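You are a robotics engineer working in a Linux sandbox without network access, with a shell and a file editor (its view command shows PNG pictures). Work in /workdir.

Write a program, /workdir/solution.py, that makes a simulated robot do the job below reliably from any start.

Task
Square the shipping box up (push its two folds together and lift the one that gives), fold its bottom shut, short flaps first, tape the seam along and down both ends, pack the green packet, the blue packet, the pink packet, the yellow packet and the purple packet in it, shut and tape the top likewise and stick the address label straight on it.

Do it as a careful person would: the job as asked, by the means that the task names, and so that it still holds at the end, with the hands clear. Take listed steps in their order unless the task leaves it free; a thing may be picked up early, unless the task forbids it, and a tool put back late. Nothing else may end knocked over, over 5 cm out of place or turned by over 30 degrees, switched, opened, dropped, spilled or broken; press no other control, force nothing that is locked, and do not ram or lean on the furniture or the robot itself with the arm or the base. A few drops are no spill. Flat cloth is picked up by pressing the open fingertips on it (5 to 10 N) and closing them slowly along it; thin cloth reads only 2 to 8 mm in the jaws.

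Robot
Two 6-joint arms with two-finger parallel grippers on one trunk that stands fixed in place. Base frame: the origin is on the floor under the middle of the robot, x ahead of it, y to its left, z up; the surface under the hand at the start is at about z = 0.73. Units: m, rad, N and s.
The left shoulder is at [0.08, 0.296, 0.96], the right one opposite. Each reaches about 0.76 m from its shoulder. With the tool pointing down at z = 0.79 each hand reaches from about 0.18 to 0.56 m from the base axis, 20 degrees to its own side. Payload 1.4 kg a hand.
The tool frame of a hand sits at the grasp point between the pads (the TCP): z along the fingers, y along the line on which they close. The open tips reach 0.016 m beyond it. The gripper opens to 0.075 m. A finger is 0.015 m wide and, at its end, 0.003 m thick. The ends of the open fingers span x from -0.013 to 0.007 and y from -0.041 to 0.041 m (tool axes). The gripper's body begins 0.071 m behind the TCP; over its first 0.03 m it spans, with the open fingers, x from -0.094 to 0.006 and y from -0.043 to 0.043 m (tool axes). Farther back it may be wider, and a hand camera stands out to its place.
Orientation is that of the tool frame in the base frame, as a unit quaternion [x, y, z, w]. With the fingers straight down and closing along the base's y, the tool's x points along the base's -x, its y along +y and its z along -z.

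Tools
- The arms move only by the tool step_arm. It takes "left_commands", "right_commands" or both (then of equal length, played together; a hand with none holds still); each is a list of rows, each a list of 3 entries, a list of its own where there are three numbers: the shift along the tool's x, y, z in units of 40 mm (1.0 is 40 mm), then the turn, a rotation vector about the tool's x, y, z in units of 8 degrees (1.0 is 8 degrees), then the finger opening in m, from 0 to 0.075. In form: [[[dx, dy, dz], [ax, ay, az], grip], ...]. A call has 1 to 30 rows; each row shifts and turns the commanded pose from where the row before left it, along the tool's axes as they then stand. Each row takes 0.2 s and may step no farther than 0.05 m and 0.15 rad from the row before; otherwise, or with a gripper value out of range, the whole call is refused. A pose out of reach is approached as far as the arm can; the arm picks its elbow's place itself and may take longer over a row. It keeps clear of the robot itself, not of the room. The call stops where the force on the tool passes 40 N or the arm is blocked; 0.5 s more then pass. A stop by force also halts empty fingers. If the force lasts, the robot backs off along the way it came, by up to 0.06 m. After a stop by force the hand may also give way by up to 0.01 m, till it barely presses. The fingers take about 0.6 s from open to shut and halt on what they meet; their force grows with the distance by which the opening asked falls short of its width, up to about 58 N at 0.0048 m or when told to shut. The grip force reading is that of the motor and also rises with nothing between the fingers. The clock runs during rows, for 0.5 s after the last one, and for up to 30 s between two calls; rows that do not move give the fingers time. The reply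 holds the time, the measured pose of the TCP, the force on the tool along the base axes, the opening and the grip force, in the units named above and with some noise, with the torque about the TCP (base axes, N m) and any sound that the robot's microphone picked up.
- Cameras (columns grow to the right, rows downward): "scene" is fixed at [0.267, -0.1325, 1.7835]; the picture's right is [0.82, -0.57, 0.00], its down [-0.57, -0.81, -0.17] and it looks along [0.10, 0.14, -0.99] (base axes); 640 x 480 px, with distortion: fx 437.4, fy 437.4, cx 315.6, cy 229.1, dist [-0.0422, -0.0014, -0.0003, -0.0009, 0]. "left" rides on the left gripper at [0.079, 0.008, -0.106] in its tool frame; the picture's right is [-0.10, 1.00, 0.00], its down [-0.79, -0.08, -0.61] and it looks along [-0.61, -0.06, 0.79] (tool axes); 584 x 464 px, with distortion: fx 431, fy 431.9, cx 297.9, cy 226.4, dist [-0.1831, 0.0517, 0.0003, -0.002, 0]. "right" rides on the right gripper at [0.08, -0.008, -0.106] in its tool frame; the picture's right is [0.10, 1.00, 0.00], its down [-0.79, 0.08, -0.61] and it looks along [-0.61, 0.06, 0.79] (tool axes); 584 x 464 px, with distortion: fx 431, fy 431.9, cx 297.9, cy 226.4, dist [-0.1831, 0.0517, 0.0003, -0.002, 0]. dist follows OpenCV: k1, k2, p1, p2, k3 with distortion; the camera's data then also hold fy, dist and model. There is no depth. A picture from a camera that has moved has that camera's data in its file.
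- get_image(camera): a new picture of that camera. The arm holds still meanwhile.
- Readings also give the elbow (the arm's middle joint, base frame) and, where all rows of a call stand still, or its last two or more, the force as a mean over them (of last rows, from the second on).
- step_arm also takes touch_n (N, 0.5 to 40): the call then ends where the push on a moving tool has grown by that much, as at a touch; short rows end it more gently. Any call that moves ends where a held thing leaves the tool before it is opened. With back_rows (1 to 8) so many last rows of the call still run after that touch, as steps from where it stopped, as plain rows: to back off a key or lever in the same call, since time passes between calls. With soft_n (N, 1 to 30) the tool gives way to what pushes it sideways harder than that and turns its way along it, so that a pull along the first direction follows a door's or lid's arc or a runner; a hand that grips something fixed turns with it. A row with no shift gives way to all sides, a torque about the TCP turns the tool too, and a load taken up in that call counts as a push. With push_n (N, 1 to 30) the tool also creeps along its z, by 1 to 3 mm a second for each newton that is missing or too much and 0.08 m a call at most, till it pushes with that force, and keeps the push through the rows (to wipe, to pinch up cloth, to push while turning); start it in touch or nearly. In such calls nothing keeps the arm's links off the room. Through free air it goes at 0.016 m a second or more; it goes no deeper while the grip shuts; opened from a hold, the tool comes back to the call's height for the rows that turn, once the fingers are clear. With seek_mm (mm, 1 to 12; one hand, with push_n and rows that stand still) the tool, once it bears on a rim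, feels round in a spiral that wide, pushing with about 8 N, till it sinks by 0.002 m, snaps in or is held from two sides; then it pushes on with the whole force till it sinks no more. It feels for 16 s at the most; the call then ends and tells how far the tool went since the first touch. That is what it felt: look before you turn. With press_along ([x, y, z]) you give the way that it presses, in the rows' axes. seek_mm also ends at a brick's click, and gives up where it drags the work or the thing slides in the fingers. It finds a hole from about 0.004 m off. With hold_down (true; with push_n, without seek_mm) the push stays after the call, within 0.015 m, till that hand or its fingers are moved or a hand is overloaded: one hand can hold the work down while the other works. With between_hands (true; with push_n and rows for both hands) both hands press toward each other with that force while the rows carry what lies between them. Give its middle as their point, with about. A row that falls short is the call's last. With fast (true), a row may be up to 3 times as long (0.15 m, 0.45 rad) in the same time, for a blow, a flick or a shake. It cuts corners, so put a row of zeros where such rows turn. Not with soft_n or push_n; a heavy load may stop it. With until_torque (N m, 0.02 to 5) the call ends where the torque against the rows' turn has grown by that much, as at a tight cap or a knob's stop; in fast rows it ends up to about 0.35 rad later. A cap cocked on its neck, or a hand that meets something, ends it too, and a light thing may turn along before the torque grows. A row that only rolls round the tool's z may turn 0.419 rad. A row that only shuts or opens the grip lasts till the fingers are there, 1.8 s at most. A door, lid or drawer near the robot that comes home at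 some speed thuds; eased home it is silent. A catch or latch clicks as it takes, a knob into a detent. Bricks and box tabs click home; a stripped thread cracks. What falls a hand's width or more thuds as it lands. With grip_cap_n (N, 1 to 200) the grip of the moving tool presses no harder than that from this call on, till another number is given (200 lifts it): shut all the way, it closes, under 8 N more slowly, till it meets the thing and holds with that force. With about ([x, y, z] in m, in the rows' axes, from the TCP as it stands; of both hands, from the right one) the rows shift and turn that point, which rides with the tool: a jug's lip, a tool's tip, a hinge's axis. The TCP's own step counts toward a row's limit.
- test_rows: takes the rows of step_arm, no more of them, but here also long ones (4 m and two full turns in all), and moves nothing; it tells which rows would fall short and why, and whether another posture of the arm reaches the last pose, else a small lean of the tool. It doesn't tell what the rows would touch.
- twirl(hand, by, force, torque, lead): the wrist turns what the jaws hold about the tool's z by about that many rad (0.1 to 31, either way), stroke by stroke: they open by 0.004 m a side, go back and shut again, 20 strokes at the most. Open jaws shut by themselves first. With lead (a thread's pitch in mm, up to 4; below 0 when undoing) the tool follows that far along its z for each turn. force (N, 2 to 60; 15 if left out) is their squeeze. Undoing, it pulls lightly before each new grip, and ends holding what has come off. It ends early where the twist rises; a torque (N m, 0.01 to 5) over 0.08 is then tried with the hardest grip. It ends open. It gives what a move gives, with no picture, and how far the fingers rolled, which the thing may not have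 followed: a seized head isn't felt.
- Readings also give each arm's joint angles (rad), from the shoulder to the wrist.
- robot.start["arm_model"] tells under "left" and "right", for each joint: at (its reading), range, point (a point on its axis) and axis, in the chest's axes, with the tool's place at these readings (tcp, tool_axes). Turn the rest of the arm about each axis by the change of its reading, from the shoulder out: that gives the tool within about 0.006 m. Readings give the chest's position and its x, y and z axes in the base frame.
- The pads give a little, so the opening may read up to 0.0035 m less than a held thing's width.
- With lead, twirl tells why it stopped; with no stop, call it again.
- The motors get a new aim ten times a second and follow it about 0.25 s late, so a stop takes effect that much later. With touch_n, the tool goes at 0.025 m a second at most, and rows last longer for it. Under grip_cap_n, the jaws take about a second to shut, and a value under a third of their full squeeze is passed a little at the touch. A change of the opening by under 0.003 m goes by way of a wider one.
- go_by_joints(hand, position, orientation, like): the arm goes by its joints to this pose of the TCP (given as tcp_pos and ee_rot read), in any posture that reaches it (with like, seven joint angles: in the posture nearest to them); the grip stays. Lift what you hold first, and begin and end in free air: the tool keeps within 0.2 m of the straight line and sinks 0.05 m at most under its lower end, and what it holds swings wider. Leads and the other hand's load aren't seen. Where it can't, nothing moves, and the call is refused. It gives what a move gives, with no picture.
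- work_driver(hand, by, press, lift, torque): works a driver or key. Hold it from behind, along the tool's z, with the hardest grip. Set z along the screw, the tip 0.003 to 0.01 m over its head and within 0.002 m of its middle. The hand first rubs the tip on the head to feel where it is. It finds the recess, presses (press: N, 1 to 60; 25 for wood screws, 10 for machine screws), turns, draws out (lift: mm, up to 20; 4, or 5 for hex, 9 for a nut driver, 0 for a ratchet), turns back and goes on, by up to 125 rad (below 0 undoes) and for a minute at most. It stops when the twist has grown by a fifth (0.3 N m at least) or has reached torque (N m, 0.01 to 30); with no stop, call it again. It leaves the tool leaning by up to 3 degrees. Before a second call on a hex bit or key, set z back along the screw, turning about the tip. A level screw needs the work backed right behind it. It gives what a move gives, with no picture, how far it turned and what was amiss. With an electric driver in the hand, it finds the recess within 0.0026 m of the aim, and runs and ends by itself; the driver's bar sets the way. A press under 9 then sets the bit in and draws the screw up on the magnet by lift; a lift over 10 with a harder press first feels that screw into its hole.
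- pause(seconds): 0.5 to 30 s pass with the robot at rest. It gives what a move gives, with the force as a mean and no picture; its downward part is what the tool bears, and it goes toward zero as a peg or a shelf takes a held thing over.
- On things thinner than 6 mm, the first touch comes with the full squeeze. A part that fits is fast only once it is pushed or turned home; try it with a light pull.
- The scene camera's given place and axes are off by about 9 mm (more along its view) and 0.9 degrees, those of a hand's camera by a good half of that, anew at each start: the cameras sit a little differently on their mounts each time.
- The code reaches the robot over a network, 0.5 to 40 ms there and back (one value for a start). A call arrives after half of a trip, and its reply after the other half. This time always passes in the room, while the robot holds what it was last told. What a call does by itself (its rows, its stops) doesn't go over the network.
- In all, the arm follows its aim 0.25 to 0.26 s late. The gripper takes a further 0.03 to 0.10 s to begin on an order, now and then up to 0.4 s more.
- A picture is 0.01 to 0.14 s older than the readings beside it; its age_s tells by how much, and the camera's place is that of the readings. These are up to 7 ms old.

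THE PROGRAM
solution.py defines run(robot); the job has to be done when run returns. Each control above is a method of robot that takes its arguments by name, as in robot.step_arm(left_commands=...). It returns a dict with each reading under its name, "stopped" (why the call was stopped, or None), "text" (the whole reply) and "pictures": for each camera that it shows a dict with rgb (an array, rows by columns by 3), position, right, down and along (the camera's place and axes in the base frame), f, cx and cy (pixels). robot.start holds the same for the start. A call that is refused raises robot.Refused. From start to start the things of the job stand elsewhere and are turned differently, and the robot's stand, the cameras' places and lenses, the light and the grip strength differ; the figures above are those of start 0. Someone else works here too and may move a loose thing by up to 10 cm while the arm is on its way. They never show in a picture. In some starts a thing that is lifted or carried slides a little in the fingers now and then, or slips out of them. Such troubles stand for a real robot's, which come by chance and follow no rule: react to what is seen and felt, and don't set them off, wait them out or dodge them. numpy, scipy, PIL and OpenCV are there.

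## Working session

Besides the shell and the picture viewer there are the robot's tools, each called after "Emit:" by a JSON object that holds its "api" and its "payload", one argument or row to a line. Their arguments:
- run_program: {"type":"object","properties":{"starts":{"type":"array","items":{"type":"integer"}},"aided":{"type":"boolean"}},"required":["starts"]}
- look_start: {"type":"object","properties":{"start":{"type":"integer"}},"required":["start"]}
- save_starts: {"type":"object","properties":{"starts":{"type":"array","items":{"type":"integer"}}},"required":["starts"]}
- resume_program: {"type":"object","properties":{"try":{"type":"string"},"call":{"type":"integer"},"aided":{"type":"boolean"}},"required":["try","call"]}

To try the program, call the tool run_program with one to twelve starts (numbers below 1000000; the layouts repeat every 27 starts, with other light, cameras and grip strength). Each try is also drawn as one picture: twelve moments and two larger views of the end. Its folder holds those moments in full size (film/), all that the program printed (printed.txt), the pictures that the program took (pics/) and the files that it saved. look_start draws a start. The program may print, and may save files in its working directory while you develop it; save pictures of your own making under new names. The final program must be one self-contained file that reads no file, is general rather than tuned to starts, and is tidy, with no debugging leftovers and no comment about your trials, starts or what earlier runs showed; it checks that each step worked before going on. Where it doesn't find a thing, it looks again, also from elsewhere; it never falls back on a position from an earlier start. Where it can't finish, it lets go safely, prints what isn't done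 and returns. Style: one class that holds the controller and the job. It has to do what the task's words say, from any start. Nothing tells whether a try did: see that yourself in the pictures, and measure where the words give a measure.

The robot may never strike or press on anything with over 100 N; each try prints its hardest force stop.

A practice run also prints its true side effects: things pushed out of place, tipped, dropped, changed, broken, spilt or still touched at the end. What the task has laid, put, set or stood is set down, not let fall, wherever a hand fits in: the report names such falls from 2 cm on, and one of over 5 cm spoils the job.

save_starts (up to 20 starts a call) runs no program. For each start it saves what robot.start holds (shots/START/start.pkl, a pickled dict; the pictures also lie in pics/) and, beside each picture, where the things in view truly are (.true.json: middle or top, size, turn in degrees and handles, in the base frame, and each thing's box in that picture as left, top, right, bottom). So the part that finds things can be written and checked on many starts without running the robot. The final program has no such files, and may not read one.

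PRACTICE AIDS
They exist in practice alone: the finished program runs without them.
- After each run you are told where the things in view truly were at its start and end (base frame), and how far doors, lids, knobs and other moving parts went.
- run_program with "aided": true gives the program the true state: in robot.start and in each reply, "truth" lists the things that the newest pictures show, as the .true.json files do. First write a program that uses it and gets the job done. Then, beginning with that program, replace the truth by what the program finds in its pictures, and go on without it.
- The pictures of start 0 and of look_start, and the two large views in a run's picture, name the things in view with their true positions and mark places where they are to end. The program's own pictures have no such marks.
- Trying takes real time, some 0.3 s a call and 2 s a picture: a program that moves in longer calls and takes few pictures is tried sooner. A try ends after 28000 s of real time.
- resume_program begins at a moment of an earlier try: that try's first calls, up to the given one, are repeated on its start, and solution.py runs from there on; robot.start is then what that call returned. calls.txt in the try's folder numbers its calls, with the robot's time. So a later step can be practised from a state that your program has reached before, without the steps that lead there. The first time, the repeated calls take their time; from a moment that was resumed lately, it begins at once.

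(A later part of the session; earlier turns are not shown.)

Emit:
{"api": "run_program", "payload": {
  "starts": [201,208,209,210],
  "aided": true
}}

```text
start 201: the program ran to its end; ended at 825 s after 332 calls; force stops 0; side effects: none; picture: runs/066_start201/film.png
truly, at the start (base frame, m): shipping box middle [0.465, 0.185, 0.732], turned -90.0 degrees; green packet middle [0.66, 0.27, 0.746], turned -87.0 degrees; shipping box inside top [0.42, 0.185, 0.818], turned -90.0 degrees; blue packet middle [0.66, 0.15, 0.745], turned -92.0 degrees; pink packet middle [0.657, 0.038, 0.742], turned -86.0 degrees; yellow packet middle [0.682, -0.055, 0.744], turned 171.0 degrees; purple packet middle [0.36, -0.159, 0.742], turned -142.0 degrees; address label middle [0.53, -0.2, 0.805], turned -90.0 degrees; shipping box left bottom flap middle [0.375, 0.22, 0.739], turned to 0.0 degrees (shut 90.0, open 0.0); shipping box front bottom flap middle [0.371, 0.185, 0.732], turned to 0.0 degrees (shut 90.0, open 0.0); shipping box left wall middle [0.465, 0.22, 0.739], turned to 2.0 degrees (shut 90.0, open 0.0); shipping box back bottom flap middle [0.371, 0.015, 0.742], turned to 0.0 degrees (shut 90.0, open 0.0); shipping box back wall middle [0.465, 0.015, 0.742], turned to 178.0 degrees (shut 90.0, open 0.0); shipping box left top flap middle [0.555, 0.22, 0.739], turned to 0.0 degrees (shut 90.0, open 0.0); shipping box right bottom flap middle [0.375, -0.02, 0.735], turned to -0.0 degrees (shut 90.0, open 0.0); shipping box front top flap middle [0.559, 0.185, 0.732], turned to 0.0 degrees (shut 90.0, open 0.0)
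truly, at the end (base frame, m): shipping box middle [0.27, 0.113, 0.782], turned 76.0 degrees; green packet middle [0.297, 0.11, 0.752], turned 76.0 degrees; shipping box inside top [0.354, 0.092, 0.738], turned 76.0 degrees; blue packet middle [0.413, 0.082, 0.751], turned -104.0 degrees; pink packet middle [0.354, 0.095, 0.747], turned -105.0 degrees; yellow packet middle [0.312, 0.101, 0.781], turned 164.0 degrees; purple packet middle [0.36, -0.159, 0.742], turned -142.0 degrees; address label middle [0.53, -0.2, 0.805], turned -90.0 degrees; shipping box left top flap middle [0.325, -0.026, 0.872], turned to 0.0 degrees (shut 90.0, open 0.0); shipping box left wall middle [0.325, -0.026, 0.782], turned to 89.7 degrees (shut 90.0, open 0.0); shipping box left bottom flap middle [0.335, 0.016, 0.736], turned to 89.9 degrees (shut 90.0, open 0.0); label feeder middle [0.556, -0.2, 0.767], turned -90.0 degrees; shipping box back top flap middle [0.438, 0.071, 0.876], turned to 0.4 degrees (shut 90.0, open 0.0); shipping box back wall middle [0.439, 0.071, 0.782], turned to 90.3 degrees (shut 90.0, open 0.0); shipping box back bottom flap middle [0.397, 0.082, 0.732], turned to 90.1 degrees (shut 90.0, open 0.0); shipping box front top flap middle [0.271, 0.113, 0.876], turned to 0.6 degrees (shut 90.0, open 0.0)
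truly, parts that move: shipping box left bottom flap turns from 90 (shut) to 0 (open) degrees: 0 at the start, 0 to 149.5 on the way, 89.9 at the end; shipping box front bottom flap turns from 90 (shut) to 0 (open) degrees: 0 at the start, -0.1 to 90.3 on the way, 90.1 at the end; shipping box left wall turns from 90 (shut) to 0 (open) degrees: 2 at the start, 2 to 135 on the way, 89.7 at the end; shipping box back bottom flap turns from 90 (shut) to 0 (open) degrees: 0 at the start, 0 to 90.3 on the way, 90.1 at the end; shipping box back wall turns from 90 (shut) to 0 (open) degrees: 178 at the start, 45 to 178 on the way, 90.3 at the end; shipping box left top flap turns from 90 (shut) to 0 (open) degrees: 0 at the start, 0 to 0 on the way, 0 at the end; shipping box right bottom flap turns from 90 (shut) to 0 (open) degrees: -0 at the start, -0 to 148.7 on the way, 89.9 at the end; shipping box front top flap turns from 90 (shut) to 0 (open) degrees: 0 at the start, 0 to 1.5 on the way, 0.6 at the end
packing the purple packet: not where it was: purple
packing the purple packet: not where it was: purple
packing the purple packet: not where it was: purple

start 208: the program ran to its end; ended at 71 s after 58 calls; force stops 0; side effects: none; picture: runs/066_start208/film.png
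truly, at the start (base frame, m): shipping box middle [0.413, 0.243, 0.732], turned -82.0 degrees; green packet middle [0.695, 0.371, 0.746], turned -80.0 degrees; shipping box inside top [0.369, 0.237, 0.818], turned -82.0 degrees; blue packet middle [0.69, 0.16, 0.745], turned -1.0 degrees; pink packet middle [0.636, 0.059, 0.742], turned -27.0 degrees; yellow packet middle [0.664, -0.052, 0.744], turned -24.0 degrees; purple packet middle [0.412, -0.116, 0.742], turned 56.0 degrees; address label middle [0.518, -0.101, 0.805], turned -88.0 degrees; red rag middle [0.555, -0.538, 0.747]; shipping box left bottom flap middle [0.319, 0.265, 0.739], turned to 0.0 degrees (shut 90.0, open 0.0); shipping box left wall middle [0.408, 0.278, 0.739], turned to 2.0 degrees (shut 90.0, open 0.0); shipping box front bottom flap middle [0.32, 0.23, 0.732], turned to 0.0 degrees (shut 90.0, open 0.0); white rag tray middle [0.685, -0.535, 0.742], turned -90.0 degrees; red tape gun middle [0.538, 0.551, 0.759], turned -9.0 degrees; label feeder middle [0.544, -0.101, 0.767], turned -88.0 degrees; shipping box left top flap middle [0.497, 0.29, 0.739], turned to 0.0 degrees (shut 90.0, open 0.0)
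truly, at the end (base frame, m): shipping box middle [0.413, 0.243, 0.732], turned -82.0 degrees; green packet middle [0.695, 0.371, 0.746], turned -80.0 degrees; shipping box inside top [0.369, 0.237, 0.818], turned -82.0 degrees; blue packet middle [0.69, 0.16, 0.745], turned -1.0 degrees; pink packet middle [0.636, 0.059, 0.742], turned -27.0 degrees; yellow packet middle [0.664, -0.052, 0.744], turned -24.0 degrees; purple packet middle [0.412, -0.116, 0.742], turned 56.0 degrees; address label middle [0.518, -0.101, 0.805], turned -88.0 degrees; shipping box left bottom flap middle [0.319, 0.265, 0.739], turned to 0.0 degrees (shut 90.0, open 0.0); shipping box left wall middle [0.408, 0.278, 0.739], turned to 2.0 degrees (shut 90.0, open 0.0); shipping box front bottom flap middle [0.32, 0.23, 0.732], turned to 0.0 degrees (shut 90.0, open 0.0); shipping box left top flap middle [0.497, 0.29, 0.739], turned to 0.0 degrees (shut 90.0, open 0.0); shipping box front top flap middle [0.506, 0.256, 0.732], turned to 0.0 degrees (shut 90.0, open 0.0)
truly, parts that move: shipping box left bottom flap turns from 90 (shut) to 0 (open) degrees: 0 at the start, 0 to 0 on the way, 0 at the end; shipping box left wall turns from 90 (shut) to 0 (open) degrees: 2 at the start, 2 to 2 on the way, 2 at the end; shipping box front bottom flap turns from 90 (shut) to 0 (open) degrees: 0 at the start, 0 to 0 on the way, 0 at the end; shipping box left top flap turns from 90 (shut) to 0 (open) degrees: 0 at the start, 0 to 0 on the way, 0 at the end; shipping box front top flap turns from 90 (shut) to 0 (open) degrees: 0 at the start, 0 to 0 on the way, 0 at the end; shipping box back wall turns from 90 (shut) to 0 (open) degrees: 178 at the start, 178 to 178 on the way, 178 at the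 end; shipping box back top flap turns from 90 (shut) to 0 (open) degrees: 0 at the start, 0 to 0 on the way, 0 at the end; shipping box back bottom flap turns from 90 (shut) to 0 (open) degrees: 0 at the start, 0 to 0 on the way, 0 at the end

start 209: the program ran to its end; ended at 646 s after 284 calls; force stops 0; side effects: pack bath salts is still touched; picture: runs/066_start209/film.png
truly, at the start (base frame, m): shipping box middle [0.465, 0.235, 0.732], turned -90.0 degrees; green packet middle [0.691, 0.31, 0.746], turned -61.0 degrees; shipping box inside top [0.42, 0.235, 0.818], turned -90.0 degrees; blue packet middle [0.679, 0.186, 0.745], turned -24.0 degrees; pink packet middle [0.657, 0.088, 0.742], turned -86.0 degrees; yellow packet middle [0.694, -0.023, 0.744], turned -129.0 degrees; purple packet middle [0.368, -0.111, 0.742], turned -108.0 degrees; address label middle [0.53, -0.15, 0.805], turned -90.0 degrees; shipping box left bottom flap middle [0.375, 0.27, 0.739], turned to 0.0 degrees (shut 90.0, open 0.0); shipping box front bottom flap middle [0.371, 0.235, 0.732], turned to 0.0 degrees (shut 90.0, open 0.0); shipping box left wall middle [0.465, 0.27, 0.739], turned to 2.0 degrees (shut 90.0, open 0.0); shipping box left top flap middle [0.555, 0.27, 0.739], turned to 0.0 degrees (shut 90.0, open 0.0); shipping box front top flap middle [0.559, 0.235, 0.732], turned to 0.0 degrees (shut 90.0, open 0.0); red tape gun middle [0.524, 0.459, 0.759], turned 10.0 degrees; shipping box back bottom flap middle [0.371, 0.065, 0.742], turned to 0.0 degrees (shut 90.0, open 0.0); shipping box back wall middle [0.465, 0.065, 0.742], turned to 178.0 degrees (shut 90.0, open 0.0)
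truly, at the end (base frame, m): shipping box middle [0.288, 0.139, 0.782], turned 76.0 degrees; green packet middle [0.487, 0.458, 0.775], turned 15.0 degrees; shipping box inside top [0.372, 0.119, 0.738], turned 76.0 degrees; blue packet middle [0.679, 0.186, 0.745], turned -24.0 degrees; pink packet middle [0.657, 0.088, 0.742], turned -86.0 degrees; yellow packet middle [0.694, -0.023, 0.744], turned -129.0 degrees; purple packet middle [0.368, -0.111, 0.742], turned -108.0 degrees; address label middle [0.53, -0.15, 0.805], turned -90.0 degrees; red tape gun middle [0.438, 0.643, 0.759], turned -23.0 degrees; shipping box right wall middle [0.401, 0.234, 0.782], turned to 91.8 degrees (shut 90.0, open 0.0); shipping box right top flap middle [0.401, 0.234, 0.872], turned to 0.0 degrees (shut 90.0, open 0.0); shipping box right bottom flap middle [0.389, 0.193, 0.736], turned to 89.9 degrees (shut 90.0, open 0.0); shipping box back bottom flap middle [0.413, 0.103, 0.732], turned to 90.0 degrees (shut 90.0, open 0.0); shipping box front bottom flap middle [0.33, 0.129, 0.732], turned to 90.1 degrees (shut 90.0, open 0.0); shipping box back wall middle [0.455, 0.092, 0.782], turned to 88.2 degrees (shut 90.0, open 0.0); shipping box back top flap middle [0.454, 0.092, 0.876], turned to 0.8 degrees (shut 90.0, open 0.0)
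truly, parts that move: shipping box left bottom flap turns from 90 (shut) to 0 (open) degrees: 0 at the start, 0 to 152.2 on the way, 89.9 at the end; shipping box front bottom flap turns from 90 (shut) to 0 (open) degrees: 0 at the start, 0 to 90.4 on the way, 90.1 at the end; shipping box left wall turns from 90 (shut) to 0 (open) degrees: 2 at the start, 2 to 135 on the way, 91.8 at the end; shipping box left top flap turns from 90 (shut) to 0 (open) degrees: 0 at the start, 0 to 0.4 on the way, 0.4 at the end; shipping box front top flap turns from 90 (shut) to 0 (open) degrees: 0 at the start, -1.4 to 2.2 on the way, 0.2 at the end; shipping box back bottom flap turns from 90 (shut) to 0 (open) degrees: 0 at the start, 0 to 90.3 on the way, 90 at the end; shipping box back wall turns from 90 (shut) to 0 (open) degrees: 178 at the start, 45 to 178 on the way, 88.2 at the end; shipping box back top flap turns from 90 (shut) to 0 (open) degrees: 0 at the start, -0.4 to 1 on the way, 0.8 at the end
packing the green packet: the box doesn't get to its place
packing the green packet: the left hand catches on its way down
packing the green packet: the left hand catches on its way down

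start 210: the program ran to its end; ended at 845 s after 337 calls; force stops 1, the hardest at 40 N; side effects: pack hair grips is still touched; pack cotton buds was dropped, not set down; blue packet was let fall 20 cm into its place; picture: runs/066_start210/film.png
truly, at the start (base frame, m): shipping box middle [0.37, 0.286, 0.732], turned -90.0 degrees; green packet middle [0.58, 0.377, 0.746], turned -16.0 degrees; shipping box inside top [0.326, 0.285, 0.818], turned -90.0 degrees; blue packet middle [0.568, 0.235, 0.745], turned 173.0 degrees; pink packet middle [0.6, 0.14, 0.742], turned -133.0 degrees; yellow packet middle [0.485, -0.073, 0.744], turned 112.0 degrees; purple packet middle [0.245, -0.098, 0.742], turned 101.0 degrees; address label middle [0.339, -0.076, 0.805], turned -89.0 degrees; label feeder middle [0.365, -0.076, 0.767], turned -89.0 degrees; shipping box back bottom flap middle [0.277, 0.115, 0.742], turned to 0.0 degrees (shut 90.0, open 0.0); shipping box back wall middle [0.371, 0.116, 0.742], turned to 178.0 degrees (shut 90.0, open 0.0); shipping box left bottom flap middle [0.28, 0.32, 0.739], turned to 0.0 degrees (shut 90.0, open 0.0); shipping box front bottom flap middle [0.277, 0.285, 0.732], turned to 0.0 degrees (shut 90.0, open 0.0); shipping box left wall middle [0.37, 0.321, 0.739], turned to 2.0 degrees (shut 90.0, open 0.0); shipping box back top flap middle [0.465, 0.116, 0.742], turned to 0.0 degrees (shut 90.0, open 0.0); shipping box left top flap middle [0.46, 0.321, 0.739], turned to 0.0 degrees (shut 90.0, open 0.0)
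truly, at the end (base frame, m): shipping box middle [0.253, 0.176, 0.782], turned 74.0 degrees; green packet middle [0.291, 0.169, 0.753], turned -105.0 degrees; shipping box inside top [0.336, 0.152, 0.738], turned 74.0 degrees; blue packet middle [0.346, 0.155, 0.775], turned -18.0 degrees; pink packet middle [0.329, 0.142, 0.992], turned -146.0 degrees; yellow packet middle [0.485, -0.073, 0.744], turned 112.0 degrees; purple packet middle [0.245, -0.098, 0.742], turned 101.0 degrees; address label middle [0.339, -0.076, 0.805], turned -89.0 degrees; shipping box front top flap middle [0.253, 0.176, 0.876], turned to 0.2 degrees (shut 90.0, open 0.0); shipping box back top flap middle [0.421, 0.135, 0.876], turned to 1.1 degrees (shut 90.0, open 0.0); shipping box left top flap middle [0.304, 0.038, 0.872], turned to 0.6 degrees (shut 90.0, open 0.0); shipping box right top flap middle [0.37, 0.272, 0.872], turned to -0.0 degrees (shut 90.0, open 0.0); shipping box back wall middle [0.422, 0.134, 0.782], turned to 92.1 degrees (shut 90.0, open 0.0); shipping box left wall middle [0.304, 0.038, 0.782], turned to 87.9 degrees (shut 90.0, open 0.0); shipping box right wall middle [0.371, 0.272, 0.782], turned to 87.9 degrees (shut 90.0, open 0.0); shipping box front bottom flap middle [0.294, 0.164, 0.732], turned to 90.1 degrees (shut 90.0, open 0.0)
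truly, parts that move: shipping box back bottom flap turns from 90 (shut) to 0 (open) degrees: 0 at the start, 0 to 90.3 on the way, 90 at the end; shipping box back wall turns from 90 (shut) to 0 (open) degrees: 178 at the start, 45 to 178 on the way, 92.1 at the end; shipping box left bottom flap turns from 90 (shut) to 0 (open) degrees: 0 at the start, 0 to 152.2 on the way, 89.8 at the end; shipping box front bottom flap turns from 90 (shut) to 0 (open) degrees: 0 at the start, 0 to 90.3 on the way, 90.1 at the end; shipping box left wall turns from 90 (shut) to 0 (open) degrees: 2 at the start, 2 to 135 on the way, 87.9 at the end; shipping box back top flap turns from 90 (shut) to 0 (open) degrees: 0 at the start, 0 to 1.2 on the way, 1.1 at the end; shipping box left top flap turns from 90 (shut) to 0 (open) degrees: 0 at the start, 0 to 0.6 on the way, 0.6 at the end; shipping box front top flap turns from 90 (shut) to 0 (open) degrees: 0 at the start, -0.3 to 0.6 on the way, 0.2 at the end
packing the blue packet: stopped in row 5 (left hand): the held thing left the tool; the commanded pose is now the measured one
packing the pink packet: stopped in row 8 (left hand): the force on the tool passed its limit at 40 N (the readings are from after the stop); the commanded pose is now the measured one
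packing the pink packet: the left hand catches on its way down
packing the pink packet: the left hand catches on its way down
```

```bash
cd /workdir; grep -v "^#[0-9]*   [a-z]" runs/066_start208/log.txt | cut -c1-170 | head -24; echo; awk '/STEP 5/{f=1} f' runs/066_start209/log.txt | grep -v " see " | cut -c1-230 | tail -62
```

```text
#0 STEP 0 finding the things t=0 cpu=0
#58     see label 1 0.58 SURE merit 2.66 seen 1.00 off [  12. -312.    0.] 
#58     see label 19 0.01 SURE merit 2.72 seen 1.00 off [-0. -1.  0.] 
#58     see gun 1 0.58 no merit 0.00 seen 0.00 off [201. 567.   0.] 
#58     see gun 19 0.58 SURE merit 2.33 seen 0.99 off [ 51. 337.   0.] 
#58     see green 1 0.58 SURE merit 2.42 seen 1.00 off [199. 156.   0.] 
#58     see green 19 0.01 SURE merit 2.36 seen 1.00 off [ 1. -0.  0.] 
#58     see blue 1 0.58 SURE merit 2.52 seen 1.00 off [190. -55.   0.] 
#58     see blue 19 0.01 SURE merit 2.52 seen 1.00 off [ 0. -0.  0.] 
#58     see pink 1 0.58 SURE merit 2.61 seen 1.00 off [ 134. -154.    0.] 
#58     see pink 19 0.01 SURE merit 2.57 seen 1.00 off [ 0. -0.  0.] 
#58     see yellow 1 0.58 SURE merit 2.60 seen 1.00 off [ 159. -266.    0.] 
#58     see yellow 19 0.01 SURE merit 2.52 seen 1.00 off [-0. -1.  0.] 
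#58     see purple 1 0.58 SURE merit 2.40 seen 0.98 off [ -95. -324.    0.] 
#58     see purple 19 0.01 SURE merit 2.42 seen 0.97 off [ 1. -2.  0.] 
#58 edge 0.200 leaflet [0.769 0.166 0.729] box [0.425 0.15  0.736] 7 {'label': [0.51, -0.11], 'gun': [0.55, 0.54], 'green': [0.7, 0.36], 'blue': [0.69, 0.15], 'pink': [0.
#58 frame yaw 1.5 errors [0.8 2.9 1.8 0.9 0.8 0.9 0.8]
#58 END t=71 cpu=35

#247   steer 565.6 |l [0.289 0.118 0.912] e[-4.  0. -2.] 0.6d F[-0.  0.  2.] g39.7/0  
#247       T box [0.378 0.09  0.782] d[-6. -2.  0.] rot[ 0. -0. -2.] skew 92 0 0 -0 1
#248   steer 567.1 |l [0.289 0.118 0.911] e[-4. -0. -3.] 0.5d F[-0.  1.  3.] g2.8/52  
#248       T box [0.371 0.09  0.782] d[-12.  -2.   0.] rot[ 0.  0. -3.] skew 92 0 0 0 1
#249   steer 568.6 |l [0.298 0.118 0.912] e[-4.  1. -2.] 0.5d F[0. 1. 3.] g2.8/52  
#249       T box [0.379 0.092 0.783] d[-4. -1.  0.] rot[ 0.  0. -1.] skew 92 0 0 0 1
#250   steer 569.9 |l [0.3   0.117 0.912] e[-2.  0. -2.] 0.5d F[-0.  1.  2.] g39.6/0  
#250       T box [0.379 0.092 0.782] d[-4. -0.  0.] rot[ 0. -0. -1.] skew 92 0 0 0 1
#251   steer 571.0 |l [0.298 0.118 0.958] e[-3.  1. -1.] 0.5d F[0. 1. 3.] g39.6/0  
#251       T box [0.379 0.092 0.782] d[-4. -1. -0.] rot[ 0. -0. -1.] skew 92 0 0 0 1
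#253   travel 574.9 |l [0.285 0.39  1.084] e[-4.  0. -3.] 0.2d F[ 0. -0.  0.] g39.6/0  
#254       T box [0.379 0.092 0.782] d[4. 1. 0.] rot[ 0. -0.  1.] skew 92 0 0 0 1
#254 PLACE green left held 0 0.48 [ 2.778  2.785  0.343  0.006  0.002 10.673  9.976 11.532 -0.011 -0.007]
#254 PLACE green right held 0 0.22 [  4.923  -4.132   0.641   0.001   0.005  48.     38.109 -11.909  -0.047   0.024]
#254 APPROACH grasp green left 0.68 [52.   12.71  9.76]
#255   travel 589.8 |l [0.703 0.265 0.805] e[-5. -2.  3.] 0.4d F[-0. -0. -1.] g71.8/0  
#259   grasp 593.3 |l [0.707 0.264 0.763] e[-1. -2.  5.] 0.9d F[-1.  0. -1.] g71.8/0  
#259       T box [0.379 0.092 0.782] d[4. 1. 0.] rot[ 0. -0.  1.] skew 92 0 0 0 1
#260   grasp 595.4 |l [0.708 0.264 0.761] e[-0. -2.  4.] 1.4d F[-2.  0. -1.] g52.9/20  
#260       T box [0.379 0.092 0.782] d[4. 1. 0.] rot[ 0. -0.  1.] skew 92 0 0 0 1
#261   grasp 596.5 |l [0.698 0.263 0.788] e[-10.  -3. -14.] 2.1d F[-1.  1.  2.] g51.5/20  
#261       T box [0.379 0.092 0.782] d[4. 1. 0.] rot[ 0. -0.  1.] skew 92 0 0 0 1 green in hand [12. -7. 14.] yaw -53 tilt 2
#262   travel 598.8 |l [0.606 0.264 0.79 ] e[-10.  -2. -12.] 1.7d F[-1.  1.  2.] g51.5/19  
#263   set_down 599.5 |l [0.595 0.263 0.78 ] e[-21.  -3. -22.] 3.5d F[-1.  1.  2.] g51.5/19  
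#263       T box [0.379 0.092 0.782] d[4. 1. 0.] rot[ 0. -0.  1.] skew 92 0 0 0 1 green in hand [11. -4. 17.] yaw -53 tilt 2
#264   set_down 600.2 |l [0.599 0.263 0.784] e[-18.  -3. -19.] 2.9d F[-1.  1.  2.] g51.5/19  
#264       T box [0.379 0.092 0.782] d[4. 1. 0.] rot[ 0. -0.  1.] skew 92 0 0 0 1 green in hand [ 7. -1. 17.] yaw -53 tilt 1
#264 SETBACK the left hand catches on its way down set_down < relay < relay < choose_pick < pack
#264 RECOVER True False
#265   recover 601.7 |l [0.59  0.262 0.775] e[-9. -1. -8.] 1.2d F[-1.  0.  2.] g50.0/52 |r [ 0.242 -0.412  1.058] e[ 2. -1. -1.] 0.1d F[-0.  0.  1.] g28.1/0  
#265       T box [0.379 0.092 0.782] d[4. 1. 0.] rot[ 0. -0.  1.] skew 92 0 0 0 1 green in hand [ 7.  1. 18.] yaw -50 tilt 1
#266   back_off 603.0 |l [0.578 0.275 0.802] e[ -9.  -0. -11.] 1.7d F[-1.  0.  2.] g50.0/51  
#266       T box [0.379 0.092 0.782] d[4. 1. 0.] rot[ 0. -0.  1.] skew 92 0 0 0 1 green in hand [ 5. -1. 20.] yaw -51 tilt 2
#267   travel 603.9 |r [ 0.241 -0.412  1.058] e[ 2. -2. -1.] 0.1d F[-1.  1.  2.] g28.1/0  
#268   travel 606.4 |l [0.694 0.266 0.786] e[-14.  -0. -16.] 3.1d F[-1.  0.  1.] g50.0/52  
#269   set_down 607.1 |l [0.7   0.266 0.794] e[-8. -0. -8.] 1.8d F[-0. -0.  0.] g50.0/52  
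#269       T box [0.379 0.092 0.782] d[4. 1. 0.] rot[ 0. -0.  1.] skew 92 0 0 0 1 green in hand [-2.  4. 13.] yaw -50 tilt 3
#270   set_down 608.8 |l [0.703 0.265 0.764] e[-6. -1.  6.] 0.8d F[ 0. -0. -1.] g49.9/52  
#270       T box [0.379 0.092 0.782] d[4. 1. 0.] rot[ 0. -0.  1.] skew 92 0 0 0 1 green in hand [ 9. -4. 15.] yaw -50 tilt 2
#271   set_down 610.1 |l [0.705 0.265 0.764] e[-3. -1.  6.] 0.5d F[-0. -0. -1.] g50.5/5  
#271       T box [0.379 0.092 0.782] d[4. 1. 0.] rot[ 0. -0.  1.] skew 92 0 0 0 1 green in hand [ 9. -4. 15.] yaw -49 tilt 1
#272   set_down 611.4 |l [0.703 0.265 0.757] e[-6. -1. -0.] 0.8d F[-1.  0. -1.] g71.5/0  
#272       T box [0.379 0.092 0.782] d[4. 1. 0.] rot[ 0. -0.  1.] skew 92 0 0 0 1
#273   travel 615.3 |l [0.286 0.391 1.087] e[-4.  2. -0.] 0.2d F[ 1.  0. -1.] g71.5/0  
#274       T box [0.379 0.092 0.782] d[4. 1. 0.] rot[ 0. -0.  1.] skew 92 0 0 0 1
#274 PLACE green left held 0 0.47 [ 3.662  1.11  -1.262 -0.001  0.011 45.253  5.491 11.231 -0.014  0.001]
#274 PLACE green right held 0 0.27 [  5.124  -5.315  -3.025   0.001   0.003  47.991  10.579 -11.804  -0.034   0.   ]
#274 APPROACH grasp green left 0.82 [52.    4.57  0.22]
#275   travel 634.3 |l [0.696 0.258 0.806] e[-7. -5.  3.] 0.3d F[-2.  0. -1.] g71.5/0  
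#279   grasp 637.6 |l [0.697 0.257 0.757] e[-6. -6. -1.] 0.5d F[-2.  1.  0.] g71.5/0  
#279       T box [0.379 0.092 0.782] d[4. 1. 0.] rot[ 0. -0.  1.] skew 92 0 0 0 1
#280   grasp 640.0 |l [0.699 0.258 0.756] e[-4. -4. -2.] 0.5d F[-2.  1.  0.] g50.0/20  
#280       T box [0.379 0.092 0.782] d[4. 1. 0.] rot[ 0. -0.  1.] skew 92 0 0 0 1
#281   grasp 641.1 |l [0.695 0.259 0.796] e[-7. -3. -7.] 1.5d F[-1.  1.  1.] g50.0/21  
#281       T box [0.379 0.092 0.782] d[4. 1. 0.] rot[ 0. -0.  1.] skew 92 0 0 0 1 green in hand [ 6. -6. 11.] yaw -47 tilt 2
#282   travel 645.0 |l [0.512 0.425 0.787] e[-17.  -6. -16.] 3.0d F[-0.  0.  1.] g50.0/21  
#283   set_down 645.7 |l [0.51  0.424 0.786] e[-18.  -6. -16.] 3.2d F[-0.  0.  1.] g50.0/21  
#283       T box [0.379 0.092 0.782] d[4. 1. 0.] rot[ 0. -0.  1.] skew 92 0 0 0 1 green in hand [ 3. -2. 15.] yaw 11 tilt 4
#284   set_down 646.4 |l [0.51  0.424 0.786] e[-18.  -6. -16.] 3.2d F[-0.  0.  1.] g50.0/20  
#284       T box [0.379 0.092 0.782] d[4. 1. 0.] rot[ 0. -0.  1.] skew 92 0 0 0 1 green in hand [ 2. -2. 14.] yaw 11 tilt 4
#284 SETBACK the left hand catches on its way down set_down < relay < relay < choose_pick < pack
#284 END t=646 cpu=176
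```

```bash
cd /workdir && awk '/STEP 9/{f=1} f' runs/066_start201/log.txt | cut -c1-200 | head -70
```

```text
#309 STEP 9 packing the purple packet t=744 cpu=184
#310     see box 1 0.0 SURE merit 2.03 seen 1.00 off [ 0. -0.  0.] err [-2. -3. -0.] rot[-0.  0. -0.] skew 90/90
#310       T box [0.349 0.094 0.782] d[2. 3. 0.] rot[ 0. -0.  0.] skew 90 0 -0 1 0 gr[ 3. 60. 15.] 0/3 bl[  5. -59.  14.] 0/3 pi[ 3.  1. 10.] -1/3 ye[-2. 43. 44.] 88/3
#310 PLACE purple left held 0 -0.84 [14.713  6.192 -0.062 -0.     0.008 30.234 -5.761 -9.656 -0.046 -0.04 ]
#310 PLACE purple right held 0 0.40 [-12.84    2.528   0.104  -0.003   0.014 -41.244 -12.546   4.756  -0.01   -0.027]
#310 APPROACH drag purple left 1.24 [ -0.    -0.   157.31  -6.47  20.04  20.06]
#311   travel 760.7 |l [ 0.329 -0.176  0.845] e[-1. -2.  2.] 0.3d F[ 1. -0. -0.] g0.0/43  
#314     see purple 2 0.0 no merit 0.47 seen 0.64 off [-1.  3.  0.] err [-20. -14.  25.] 4
#314     see purple 2 0.01 no merit 0.67 seen 0.91 off [-2.  5.  0.] err [-20. -12.  25.] -2
#314     see purple 2 0.5 SURE merit 2.14 seen 0.83 off [16. 16.  0.] err [-2. -2.  0.] -0
#314     see purple 2 0.5 SURE merit 1.64 seen 0.83 off [21.  5.  0.] err [  2. -12.  13.] -3
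#314     see purple 2 0.5 SURE merit 1.53 seen 0.97 off [28. 10.  0.] err [10. -7. 25.] -5
#314     see box 1 0.0 SURE merit 2.48 seen 0.86 off [-1. -2.  0.] err [-4. -5. -0.] rot[-0.  0. -0.] skew 90/90
#314 SETBACK not where it was: purple confirm < aim_anew < approach < approach < drag < drag < choose_pick < pack
#314 RECOVER True False
#315   recover 766.3 |l [ 0.327 -0.179  0.844] e[-1. -2. -0.] 0.3d F[ 0. -0. -0.] g19.8/0 |r [ 0.258 -0.398  1.066] e[-1.  1. -2.] 0.4d F[-0.  0.  1.] g75.0/0  
#315       T box [0.35  0.094 0.782] d[2. 3. 0.] rot[ 0. -0. -0.] skew 90 0 -0 1 0
#316   back_off 767.7 |l [ 0.322 -0.178  0.878] e[ 2. -2. -2.] 0.3d F[-0. -1.  1.] g19.8/0  
#316       T box [0.35  0.094 0.782] d[2. 3. 0.] rot[ 0. -0. -0.] skew 90 0 -0 1 0
#317   travel 774.8 |l [0.262 0.401 1.074] e[ 2. -2.  2.] 0.3d F[ 1.  0. -1.] g19.8/0  
#318   travel 775.5 |r [ 0.261 -0.4    1.067] e[ 0.  0. -4.] 0.7d F[-1.  1.  2.] g75.0/0  
#319     see box 1 0.0 SURE merit 2.06 seen 1.00 off [ 0. -0.  0.] err [-2. -3. -0.] rot[-0.  0. -0.] skew 90/90
#319     see purple 1 0.0 no merit 1.02 seen 1.00 off [2. 2. 0.] err [ 0. -0.  0.] 1
#319     see purple 1 0.01 no merit 1.08 seen 1.00 off [2. 1. 0.] err [ 0. -0.  0.] 1
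#319     see purple 1 0.5 no merit 0.00 seen 0.00 off [  63. -255.    0.] err [  61. -257.    0.] 28
#319     see purple 1 0.5 no merit 0.83 seen 1.00 off [-24.  -5.   0.] err [-26.  -6.  13.] -0
#319     see purple 1 0.5 SURE merit 1.50 seen 1.00 off [-16. -16.   0.] err [-18. -17.  25.] 2
#319       T box [0.349 0.094 0.782] d[2. 3. 0.] rot[ 0. -0.  0.] skew 90 0 -0 1 0 gr[ 3. 60. 15.] 0/3 bl[  5. -59.  14.] 0/3 pi[ 3.  1. 10.] -1/3 ye[-2. 43. 44.] 88/3
#319 PLACE purple left held 0 -0.89 [29.15  -0.472 -0.246  0.005  0.    33.164 10.494 -0.014 -0.016 -0.026]
#319 PLACE purple right held 0 0.40 [-13.747   0.968   0.008  -0.004   0.013 -33.52   -1.501  -5.588  -0.059  -0.029]
#319 APPROACH drag purple left 1.25 [  0.    -0.   144.7  -25.16  19.65  19.92]
#320   travel 791.6 |l [ 0.332 -0.171  0.842] e[ 1.  1. -1.] 0.6d F[-0. -0.  1.] g0.1/45  
#323     see purple 2 0.0 no merit 0.64 seen 0.59 off [-4.  2.  0.] err [-22. -15.  25.] 3
#323     see purple 2 0.01 no merit 0.75 seen 1.00 off [34. 29.  0.] err [16. 12. 25.] 0
#323     see purple 2 0.5 SURE merit 1.94 seen 0.85 off [17. 16.  0.] err [-2. -1.  0.] 0
#323     see purple 2 0.5 SURE merit 1.60 seen 0.84 off [22.  6.  0.] err [  4. -11.  13.] -2
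#323     see purple 2 0.5 no merit 1.36 seen 0.98 off [31. 13.  0.] err [12. -4. 25.] -5
#323     see box 1 0.0 SURE merit 2.33 seen 0.80 off [-1. -2.  0.] err [-4. -5. -0.] rot[-0.  0. -0.] skew 90/90
#323 SETBACK not where it was: purple confirm < aim_anew < approach < approach < drag < drag < choose_pick < pack
#323 RECOVER True False
#324   recover 797.1 |l [ 0.334 -0.172  0.841] e[ 2. -0. -1.] 0.3d F[-0.  0.  1.] g19.9/0 |r [ 0.263 -0.4    1.066] e[ 2.  0. -3.] 0.5d F[-1.  0.  1.] g75.0/0  
#324       T box [0.35  0.094 0.782] d[2. 3. 0.] rot[ 0. -0. -0.] skew 90 0 -0 1 0
#325   back_off 798.4 |l [ 0.325 -0.171  0.875] e[-0. -2. -2.] 0.5d F[-0. -0.  1.] g19.9/0  
#325       T box [0.35  0.094 0.782] d[2. 3. 0.] rot[ 0. -0. -0.] skew 90 0 -0 1 0
#326   travel 805.5 |l [0.261 0.4   1.072] e[ 1. -2. -0.] 0.4d F[ 0. -0. -0.] g19.9/0  
#327   travel 806.2 |r [ 0.259 -0.399  1.071] e[-1.  2. -0.] 0.3d F[-1.  0.  1.] g75.0/0  
#328     see box 1 0.0 SURE merit 2.02 seen 1.00 off [0. 0. 0.] err [-2. -2. -0.] rot[-0.  0.  0.] skew 90/90
#328     see purple 1 0.0 no merit 1.15 seen 1.00 off [2. 1. 0.] err [ 0. -0.  0.] 1
#328     see purple 1 0.01 no merit 1.15 seen 1.00 off [2. 1. 0.] err [ 0. -0.  0.] 1
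#328     see purple 1 0.5 no merit 0.00 seen 0.00 off [-147. -270.    0.] err [-149. -271.    0.] 22
#328     see purple 1 0.5 no merit 0.72 seen 1.00 off [-25.  -7.   0.] err [-27.  -9.  13.] 6
#328     see purple 1 0.5 SURE merit 1.50 seen 1.00 off [-17. -15.   0.] err [-19. -17.  25.] 2
#328       T box [0.349 0.094 0.782] d[2. 2. 0.] rot[ 0. -0. -0.] skew 90 0 -0 1 0 gr[ 3. 60. 15.] 0/3 bl[  5. -59.  14.] 0/3 pi[ 3.  1. 10.] -1/3 ye[-2. 43. 44.] 88/3
#328 PLACE purple left held 0 -0.84 [11.284 -9.835  0.035  0.005 -0.    24.556 -7.413  5.602 -0.04  -0.037]
#328 PLACE purple right held 0 0.38 [-13.625   3.397  -0.115  -0.003   0.013 -23.577 -36.5     3.661  -0.06   -0.037]
#328 APPROACH drag purple left 1.24 [ -0.     0.   111.96 -53.13  19.07  20.22]
#329   travel 824.2 |l [ 0.33  -0.172  0.842] e[-2. -2. -1.] 0.2d F[ 0.  0. -0.] g0.0/45  
#332     see purple 2 0.0 no merit 0.39 seen 0.78 off [-5. -2.  0.] err [-23. -18.  25.] 2
#332     see purple 2 0.01 no merit 0.81 seen 1.00 off [35. 29.  0.] err [16. 12. 25.] -1
#332     see purple 2 0.5 SURE merit 2.15 seen 1.00 off [16. 14.  0.] err [-2. -2.  0.] 0
#332     see purple 2 0.5 SURE merit 1.79 seen 0.89 off [25.  3.  0.] err [  7. -14.  13.] 1
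#332     see purple 2 0.5 SURE merit 1.71 seen 0.97 off [28.  4.  0.] err [  9. -12.  25.] 0
#332     see box 1 0.0 SURE merit 2.42 seen 0.70 off [-2. -3.  0.] err [-4. -5. -0.] rot[-0.  0.  0.] skew 90/90
#332 SETBACK not where it was: purple confirm < aim_anew < approach < approach < drag < drag < choose_pick < pack
#332 END t=825 cpu=225
```

```bash
cd /workdir && awk '/STEP 5/{f=1} f' runs/066_start210/log.txt | grep -v " see " | sed 's/T box[^g]*skew [0-9 -]*/T /' | grep -v "T $" | cut -c1-190 | tail -84
```

```text
#283   grasp 724.8 |l [0.581 0.152 0.749] e[-6.  0. -6.] 1.4d F[ 1. -0. -0.] g66.1/0  
#284   grasp 727.1 |l [0.584 0.15  0.749] e[-3. -1. -6.] 0.6d F[-0.  0.  0.] g43.1/19  
#285   grasp 728.3 |l [0.586 0.152 0.795] e[-1.  0. -4.] 0.7d F[ 0. -0.  1.] g43.1/19  
#285       T pink in hand [-0. -3.  8.] yaw -134 tilt 0
#286   travel 731.7 |l [0.298 0.179 1.003] e[-2.  1. -1.] 0.6d F[ 0. -0.  1.] g43.1/19  
#288   set_down 734.1 |l [0.304 0.176 0.912] e[-2.  1. -5.] 0.6d F[-0. -0.  1.] g43.1/19  
#288       T pink in hand [1. 1. 6.] yaw -105 tilt 14 gr[ 1. 48. 16.] 0/0 bl[ 1. -8. 38.] 88/90 pi[  8.  19. 169.] -1/14
#289   set_down 736.5 |l [0.31  0.175 0.833] e[1. 3. 5.] 0.7d F[ 1. -0. -5.] g43.1/20  
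#289       T pink in hand [2. 1. 5.] yaw -105 tilt 6 gr[ 1. 48. 16.] 0/0 bl[ 2. -9. 38.] -28/92 pi[10. 13. 91.] -1/6
#290   set_down 738.9 |l [0.31  0.173 0.829] e[-1.  3. 51.] 2.8d F[ 13.   3. -42.] g43.2/20 stopped in row 8 (left hand): the force on the tool passed its limit at 40 N (the readings are fro
#290       T pink in hand [2. 2. 2.] yaw -105 tilt 3 gr[ 1. 48. 16.] 0/0 bl[ 1. -8. 37.] -74/90 pi[ 7. 13. 90.] -1/3
#290 SETBACK stopped in row 8 (left hand): the force on the tool passed its limit at 40 N (the readings are from after the stop); the commanded pose is now the measured one heed_stop < send 
#290 RECOVER True False
#291   recover 740.6 |l [0.31  0.172 0.829] e[ 0. -1.  0.] 0.2d F[ 0.  0. -1.] g42.1/48 |r [ 0.259 -0.392  1.068] e[0. 0. 0.] 0.1d F[-0. -0.  0.] g28.1/0  
#291       T pink in hand [2. 2. 2.] yaw -105 tilt 3
#292   back_off 742.0 |l [0.307 0.174 0.858] e[-1.  1. -8.] 0.4d F[-2. -1.  7.] g42.1/48  
#292       T pink in hand [3. 2. 3.] yaw -104 tilt 3
#293   travel 742.7 |l [0.308 0.172 0.865] e[-0. -0. -0.] 0.1d F[-0. -0.  1.] g42.1/48  
#294   travel 743.5 |r [ 0.259 -0.392  1.068] e[0. 0. 0.] 0.1d F[-0. -0.  0.] g28.1/0  
#295   travel 744.4 |r [ 0.262 -0.394  1.07 ] e[ 0. -1.  0.] 0.4d F[0. 0. 0.] g28.1/0  
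#296   travel 752.5 |l [0.554 0.121 0.87 ] e[-1. -2. -1.] 0.3d F[-0.  0. -0.] g42.1/48  
#297   travel 753.9 |l [0.579 0.153 0.789] e[ -8.   2. -10.] 2.1d F[-0. -0.  1.] g42.1/47  
#298   set_down 754.6 |l [0.579 0.153 0.79 ] e[ -8.   2. -10.] 2.0d F[-0. -0.  1.] g42.1/48  
#298       T pink in hand [ 3. -3.  5.] yaw -134 tilt 4 gr[ 1. 48. 16.] 0/0 bl[ 1. -8. 38.] 87/90
#299   set_down 756.4 |l [0.584 0.152 0.752] e[-3.  1. -3.] 0.6d F[-0.  0.  0.] g42.1/49  
#299       T pink in hand [ 2. -3.  3.] yaw -134 tilt 3 gr[ 1. 48. 16.] 0/0 bl[ 1. -8. 38.] 87/90
#300   set_down 757.8 |l [0.582 0.153 0.749] e[-5.  1. -6.] 0.9d F[-0.  0.  0.] g43.6/5  
#300       T pink in hand [ 2. -2.  3.] yaw -134 tilt 3 gr[ 1. 48. 16.] 0/0 bl[ 1. -8. 38.] 87/90
#301   set_down 759.1 |l [0.583 0.152 0.749] e[-4.  0. -6.] 0.7d F[-1.  0.  1.] g65.6/0  
#301       T gr[ 1. 48. 16.] 0/0 bl[ 1. -8. 38.] 87/90
#302   travel 764.3 |l [0.244 0.401 1.064] e[-2. -3. -1.] 0.8d F[ 0.  1. -0.] g65.6/0  
#303       T gr[ 1. 48. 16.] 1/0 bl[ 1. -8. 38.] 88/90
#303 PLACE pink left held 0 0.91 [-3.961 -7.633  0.036  0.     0.006  2.378 -7.999  2.076 -0.017 -0.003]
#303 PLACE pink right held 0 -0.46 [  8.293 -12.732   3.198  -0.002   0.014  32.046   0.151   2.416  -0.05    0.018]
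#303 PLACE pink left held -6 0.90 [-0.322  5.949  0.134  0.001  0.009 15.61  14.506 -0.455 -0.018 -0.027]
#303 APPROACH grasp pink left 0.97 [-5.67 -0.48  0.71]
#304   travel 776.6 |l [0.579 0.166 0.802] e[-3.  4.  2.] 1.1d F[-0.  0.  0.] g65.6/0  
#308   grasp 779.6 |l [0.581 0.161 0.754] e[-2.  1. -1.] 0.4d F[ 0.  0. -0.] g65.6/0  
#309   grasp 782.5 |l [0.581 0.162 0.751] e[-2.  1. -4.] 0.6d F[ 0. -0.  0.] g42.9/20  
#310   grasp 783.6 |l [0.583 0.161 0.798] e[ 0.  1. -2.] 0.4d F[-0. -0.  1.] g42.9/20  
#310       T pink in hand [-2. -4. 10.] yaw -128 tilt 0
#311   travel 787.7 |l [0.337 0.148 1.001] e[-2.  1. -3.] 0.5d F[-0. -0.  1.] g42.9/20  
#313   set_down 790.2 |l [0.327 0.158 0.913] e[-3.  3. -3.] 0.5d F[-0. -0.  1.] g42.9/21  
#313       T pink in hand [ 0.  2. 13.] yaw -107 tilt 17 gr[ 1. 48. 16.] 1/0 bl[ 1. -8. 38.] 88/90 pi[ -6. -10. 164.] -2/17
#314   set_down 792.6 |l [0.323 0.166 0.842] e[ 2.  3. 16.] 2.1d F[  3.   0. -12.] g42.9/20  
#314       T pink in hand [-0.  2. 11.] yaw -106 tilt 9 gr[ 1. 48. 16.] 1/0 bl[ 5. -9. 38.] -24/94 pi[ 2. -3. 94.] -1/9
#315   set_down 796.8 |l [0.338 0.148 1.003] e[-1.  1. -1.] 0.3d F[-0.  0.  1.] g42.9/21  
#315       T pink in hand [-2.  2. 14.] yaw -111 tilt 28 gr[ 1. 48. 16.] 1/0 bl[ 2. -8. 38.] 88/90 pi[-17. -24. 254.] -6/28
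#315 SETBACK the left hand catches on its way down set_down < fetch < pack
#315 RECOVER True False
#316   recover 798.3 |l [0.338 0.148 1.004] e[-0.  0.  1.] 0.2d F[ 0.  0. -0.] g42.1/48 |r [ 0.265 -0.394  1.072] e[ 1. -1.  0.] 0.3d F[-0.  0.  0.] g36.3/0  
#316       T pink in hand [-1.  1. 15.] yaw -111 tilt 28
#317   back_off 799.7 |l [0.334 0.154 1.037] e[-1. -0. -1.] 0.1d F[-0.  0.  1.] g42.1/48  
#317       T pink in hand [-1.  2. 14.] yaw -111 tilt 28
#318   travel 800.5 |r [ 0.26  -0.393  1.069] e[-1.  0. -0.] 0.2d F[ 0.  0. -0.] g36.3/0  
#319   travel 803.7 |l [0.586 0.159 0.796] e[ 3. -2. -4.] 0.7d F[-1.  0.  1.] g42.1/48  
#320   set_down 804.5 |l [0.586 0.159 0.797] e[ 3. -2. -3.] 0.7d F[-0.  0.  1.] g42.1/48  
#320       T pink in hand [-2. -3. 15.] yaw -129 tilt 4 gr[ 1. 48. 16.] 1/0 bl[ 2. -8. 38.] 88/90
#321   set_down 806.2 |l [0.584 0.163 0.756] e[0. 2. 1.] 0.9d F[ 0. -0. -2.] g42.1/48  
#321       T pink in hand [-3. -2. 13.] yaw -129 tilt 3 gr[ 1. 48. 16.] 1/0 bl[ 2. -8. 38.] 88/90
#322   set_down 807.6 |l [0.583 0.163 0.756] e[-0.  2.  1.] 0.9d F[-0. -0. -2.] g43.9/6  
#322       T pink in hand [-2. -1. 13.] yaw -129 tilt 2 gr[ 1. 48. 16.] 1/0 bl[ 2. -8. 38.] 88/90
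#323   set_down 808.9 |l [0.583 0.163 0.756] e[-0.  2.  2.] 0.8d F[ 0. -0. -2.] g65.9/0  
#323       T gr[ 1. 48. 16.] 1/0 bl[ 2. -8. 38.] 88/90
#324   travel 814.1 |l [0.244 0.401 1.063] e[-2. -3. -1.] 0.9d F[ 0.  1. -0.] g65.9/0  
#325       T gr[ 1. 48. 16.] 1/0 bl[ 2. -9. 38.] 88/90
#325 PLACE pink left held 0 0.92 [ 0.143  5.913 -0.325  0.     0.006  7.81   3.268  1.602 -0.019 -0.022]
#325 PLACE pink right held 0 -0.50 [  8.92  -11.884   1.564  -0.003   0.014  41.796  22.624  -7.751  -0.051   0.005]
#325 PLACE pink left held -13 0.89 [-1.004  6.838 -0.118  0.     0.004 43.458 35.049 -5.181 -0.015  0.   ]
#325 APPROACH grasp pink left 0.96 [-13.09  -0.72  -0.11]
#326   travel 825.1 |l [0.574 0.17  0.8  ] e[-3. -1.  0.] 0.2d F[-0.  0. -0.] g65.9/0  
#330   grasp 828.1 |l [0.583 0.167 0.761] e[ 4. -3.  6.] 1.4d F[ 0.  0. -1.] g65.9/0  
#331   grasp 830.5 |l [0.582 0.168 0.756] e[ 3. -2.  2.] 0.8d F[ 0.  0. -1.] g43.2/20  
#332   grasp 831.6 |l [0.577 0.17  0.796] e[-1. -0. -4.] 0.6d F[-0. -0.  0.] g43.2/19  
#332       T pink in hand [-3. -5. 16.] yaw -118 tilt 1
#333   travel 836.5 |l [0.311 0.165 0.995] e[-2.  2. -4.] 0.7d F[-1.  0.  1.] g43.2/19  
#335   set_down 838.9 |l [0.313 0.164 0.911] e[-0. -0. -3.] 0.4d F[-1.  0.  2.] g43.2/19  
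#335       T pink in hand [-1.  1. 14.] yaw -118 tilt 34 gr[ 1. 48. 16.] 1/0 bl[ 2. -8. 38.] 88/90 pi[ -8.   4. 162.] -13/34
#336   set_down 841.3 |l [0.318 0.171 0.842] e[ 3.  4. 17.] 2.6d F[  4.  -0. -13.] g43.2/19  
#336       T pink in hand [-2.  2. 12.] yaw -106 tilt 12 gr[ 1. 48. 16.] 1/0 bl[  6. -10.  38.] -25/96 pi[ 4.  3. 94.] -1/12
#337   set_down 845.4 |l [0.312 0.164 1.   ] e[-1.  0.  0.] 0.5d F[-1.  1.  2.] g43.2/19  
#337       T pink in hand [-2.  1. 15.] yaw -145 tilt 62 gr[ 1. 48. 16.] 1/0 bl[ 2. -8. 38.] 88/90 pi[-15.   4. 255.] -40/62
#337 SETBACK the left hand catches on its way down set_down < fetch < pack
#337 END t=845 cpu=255
```

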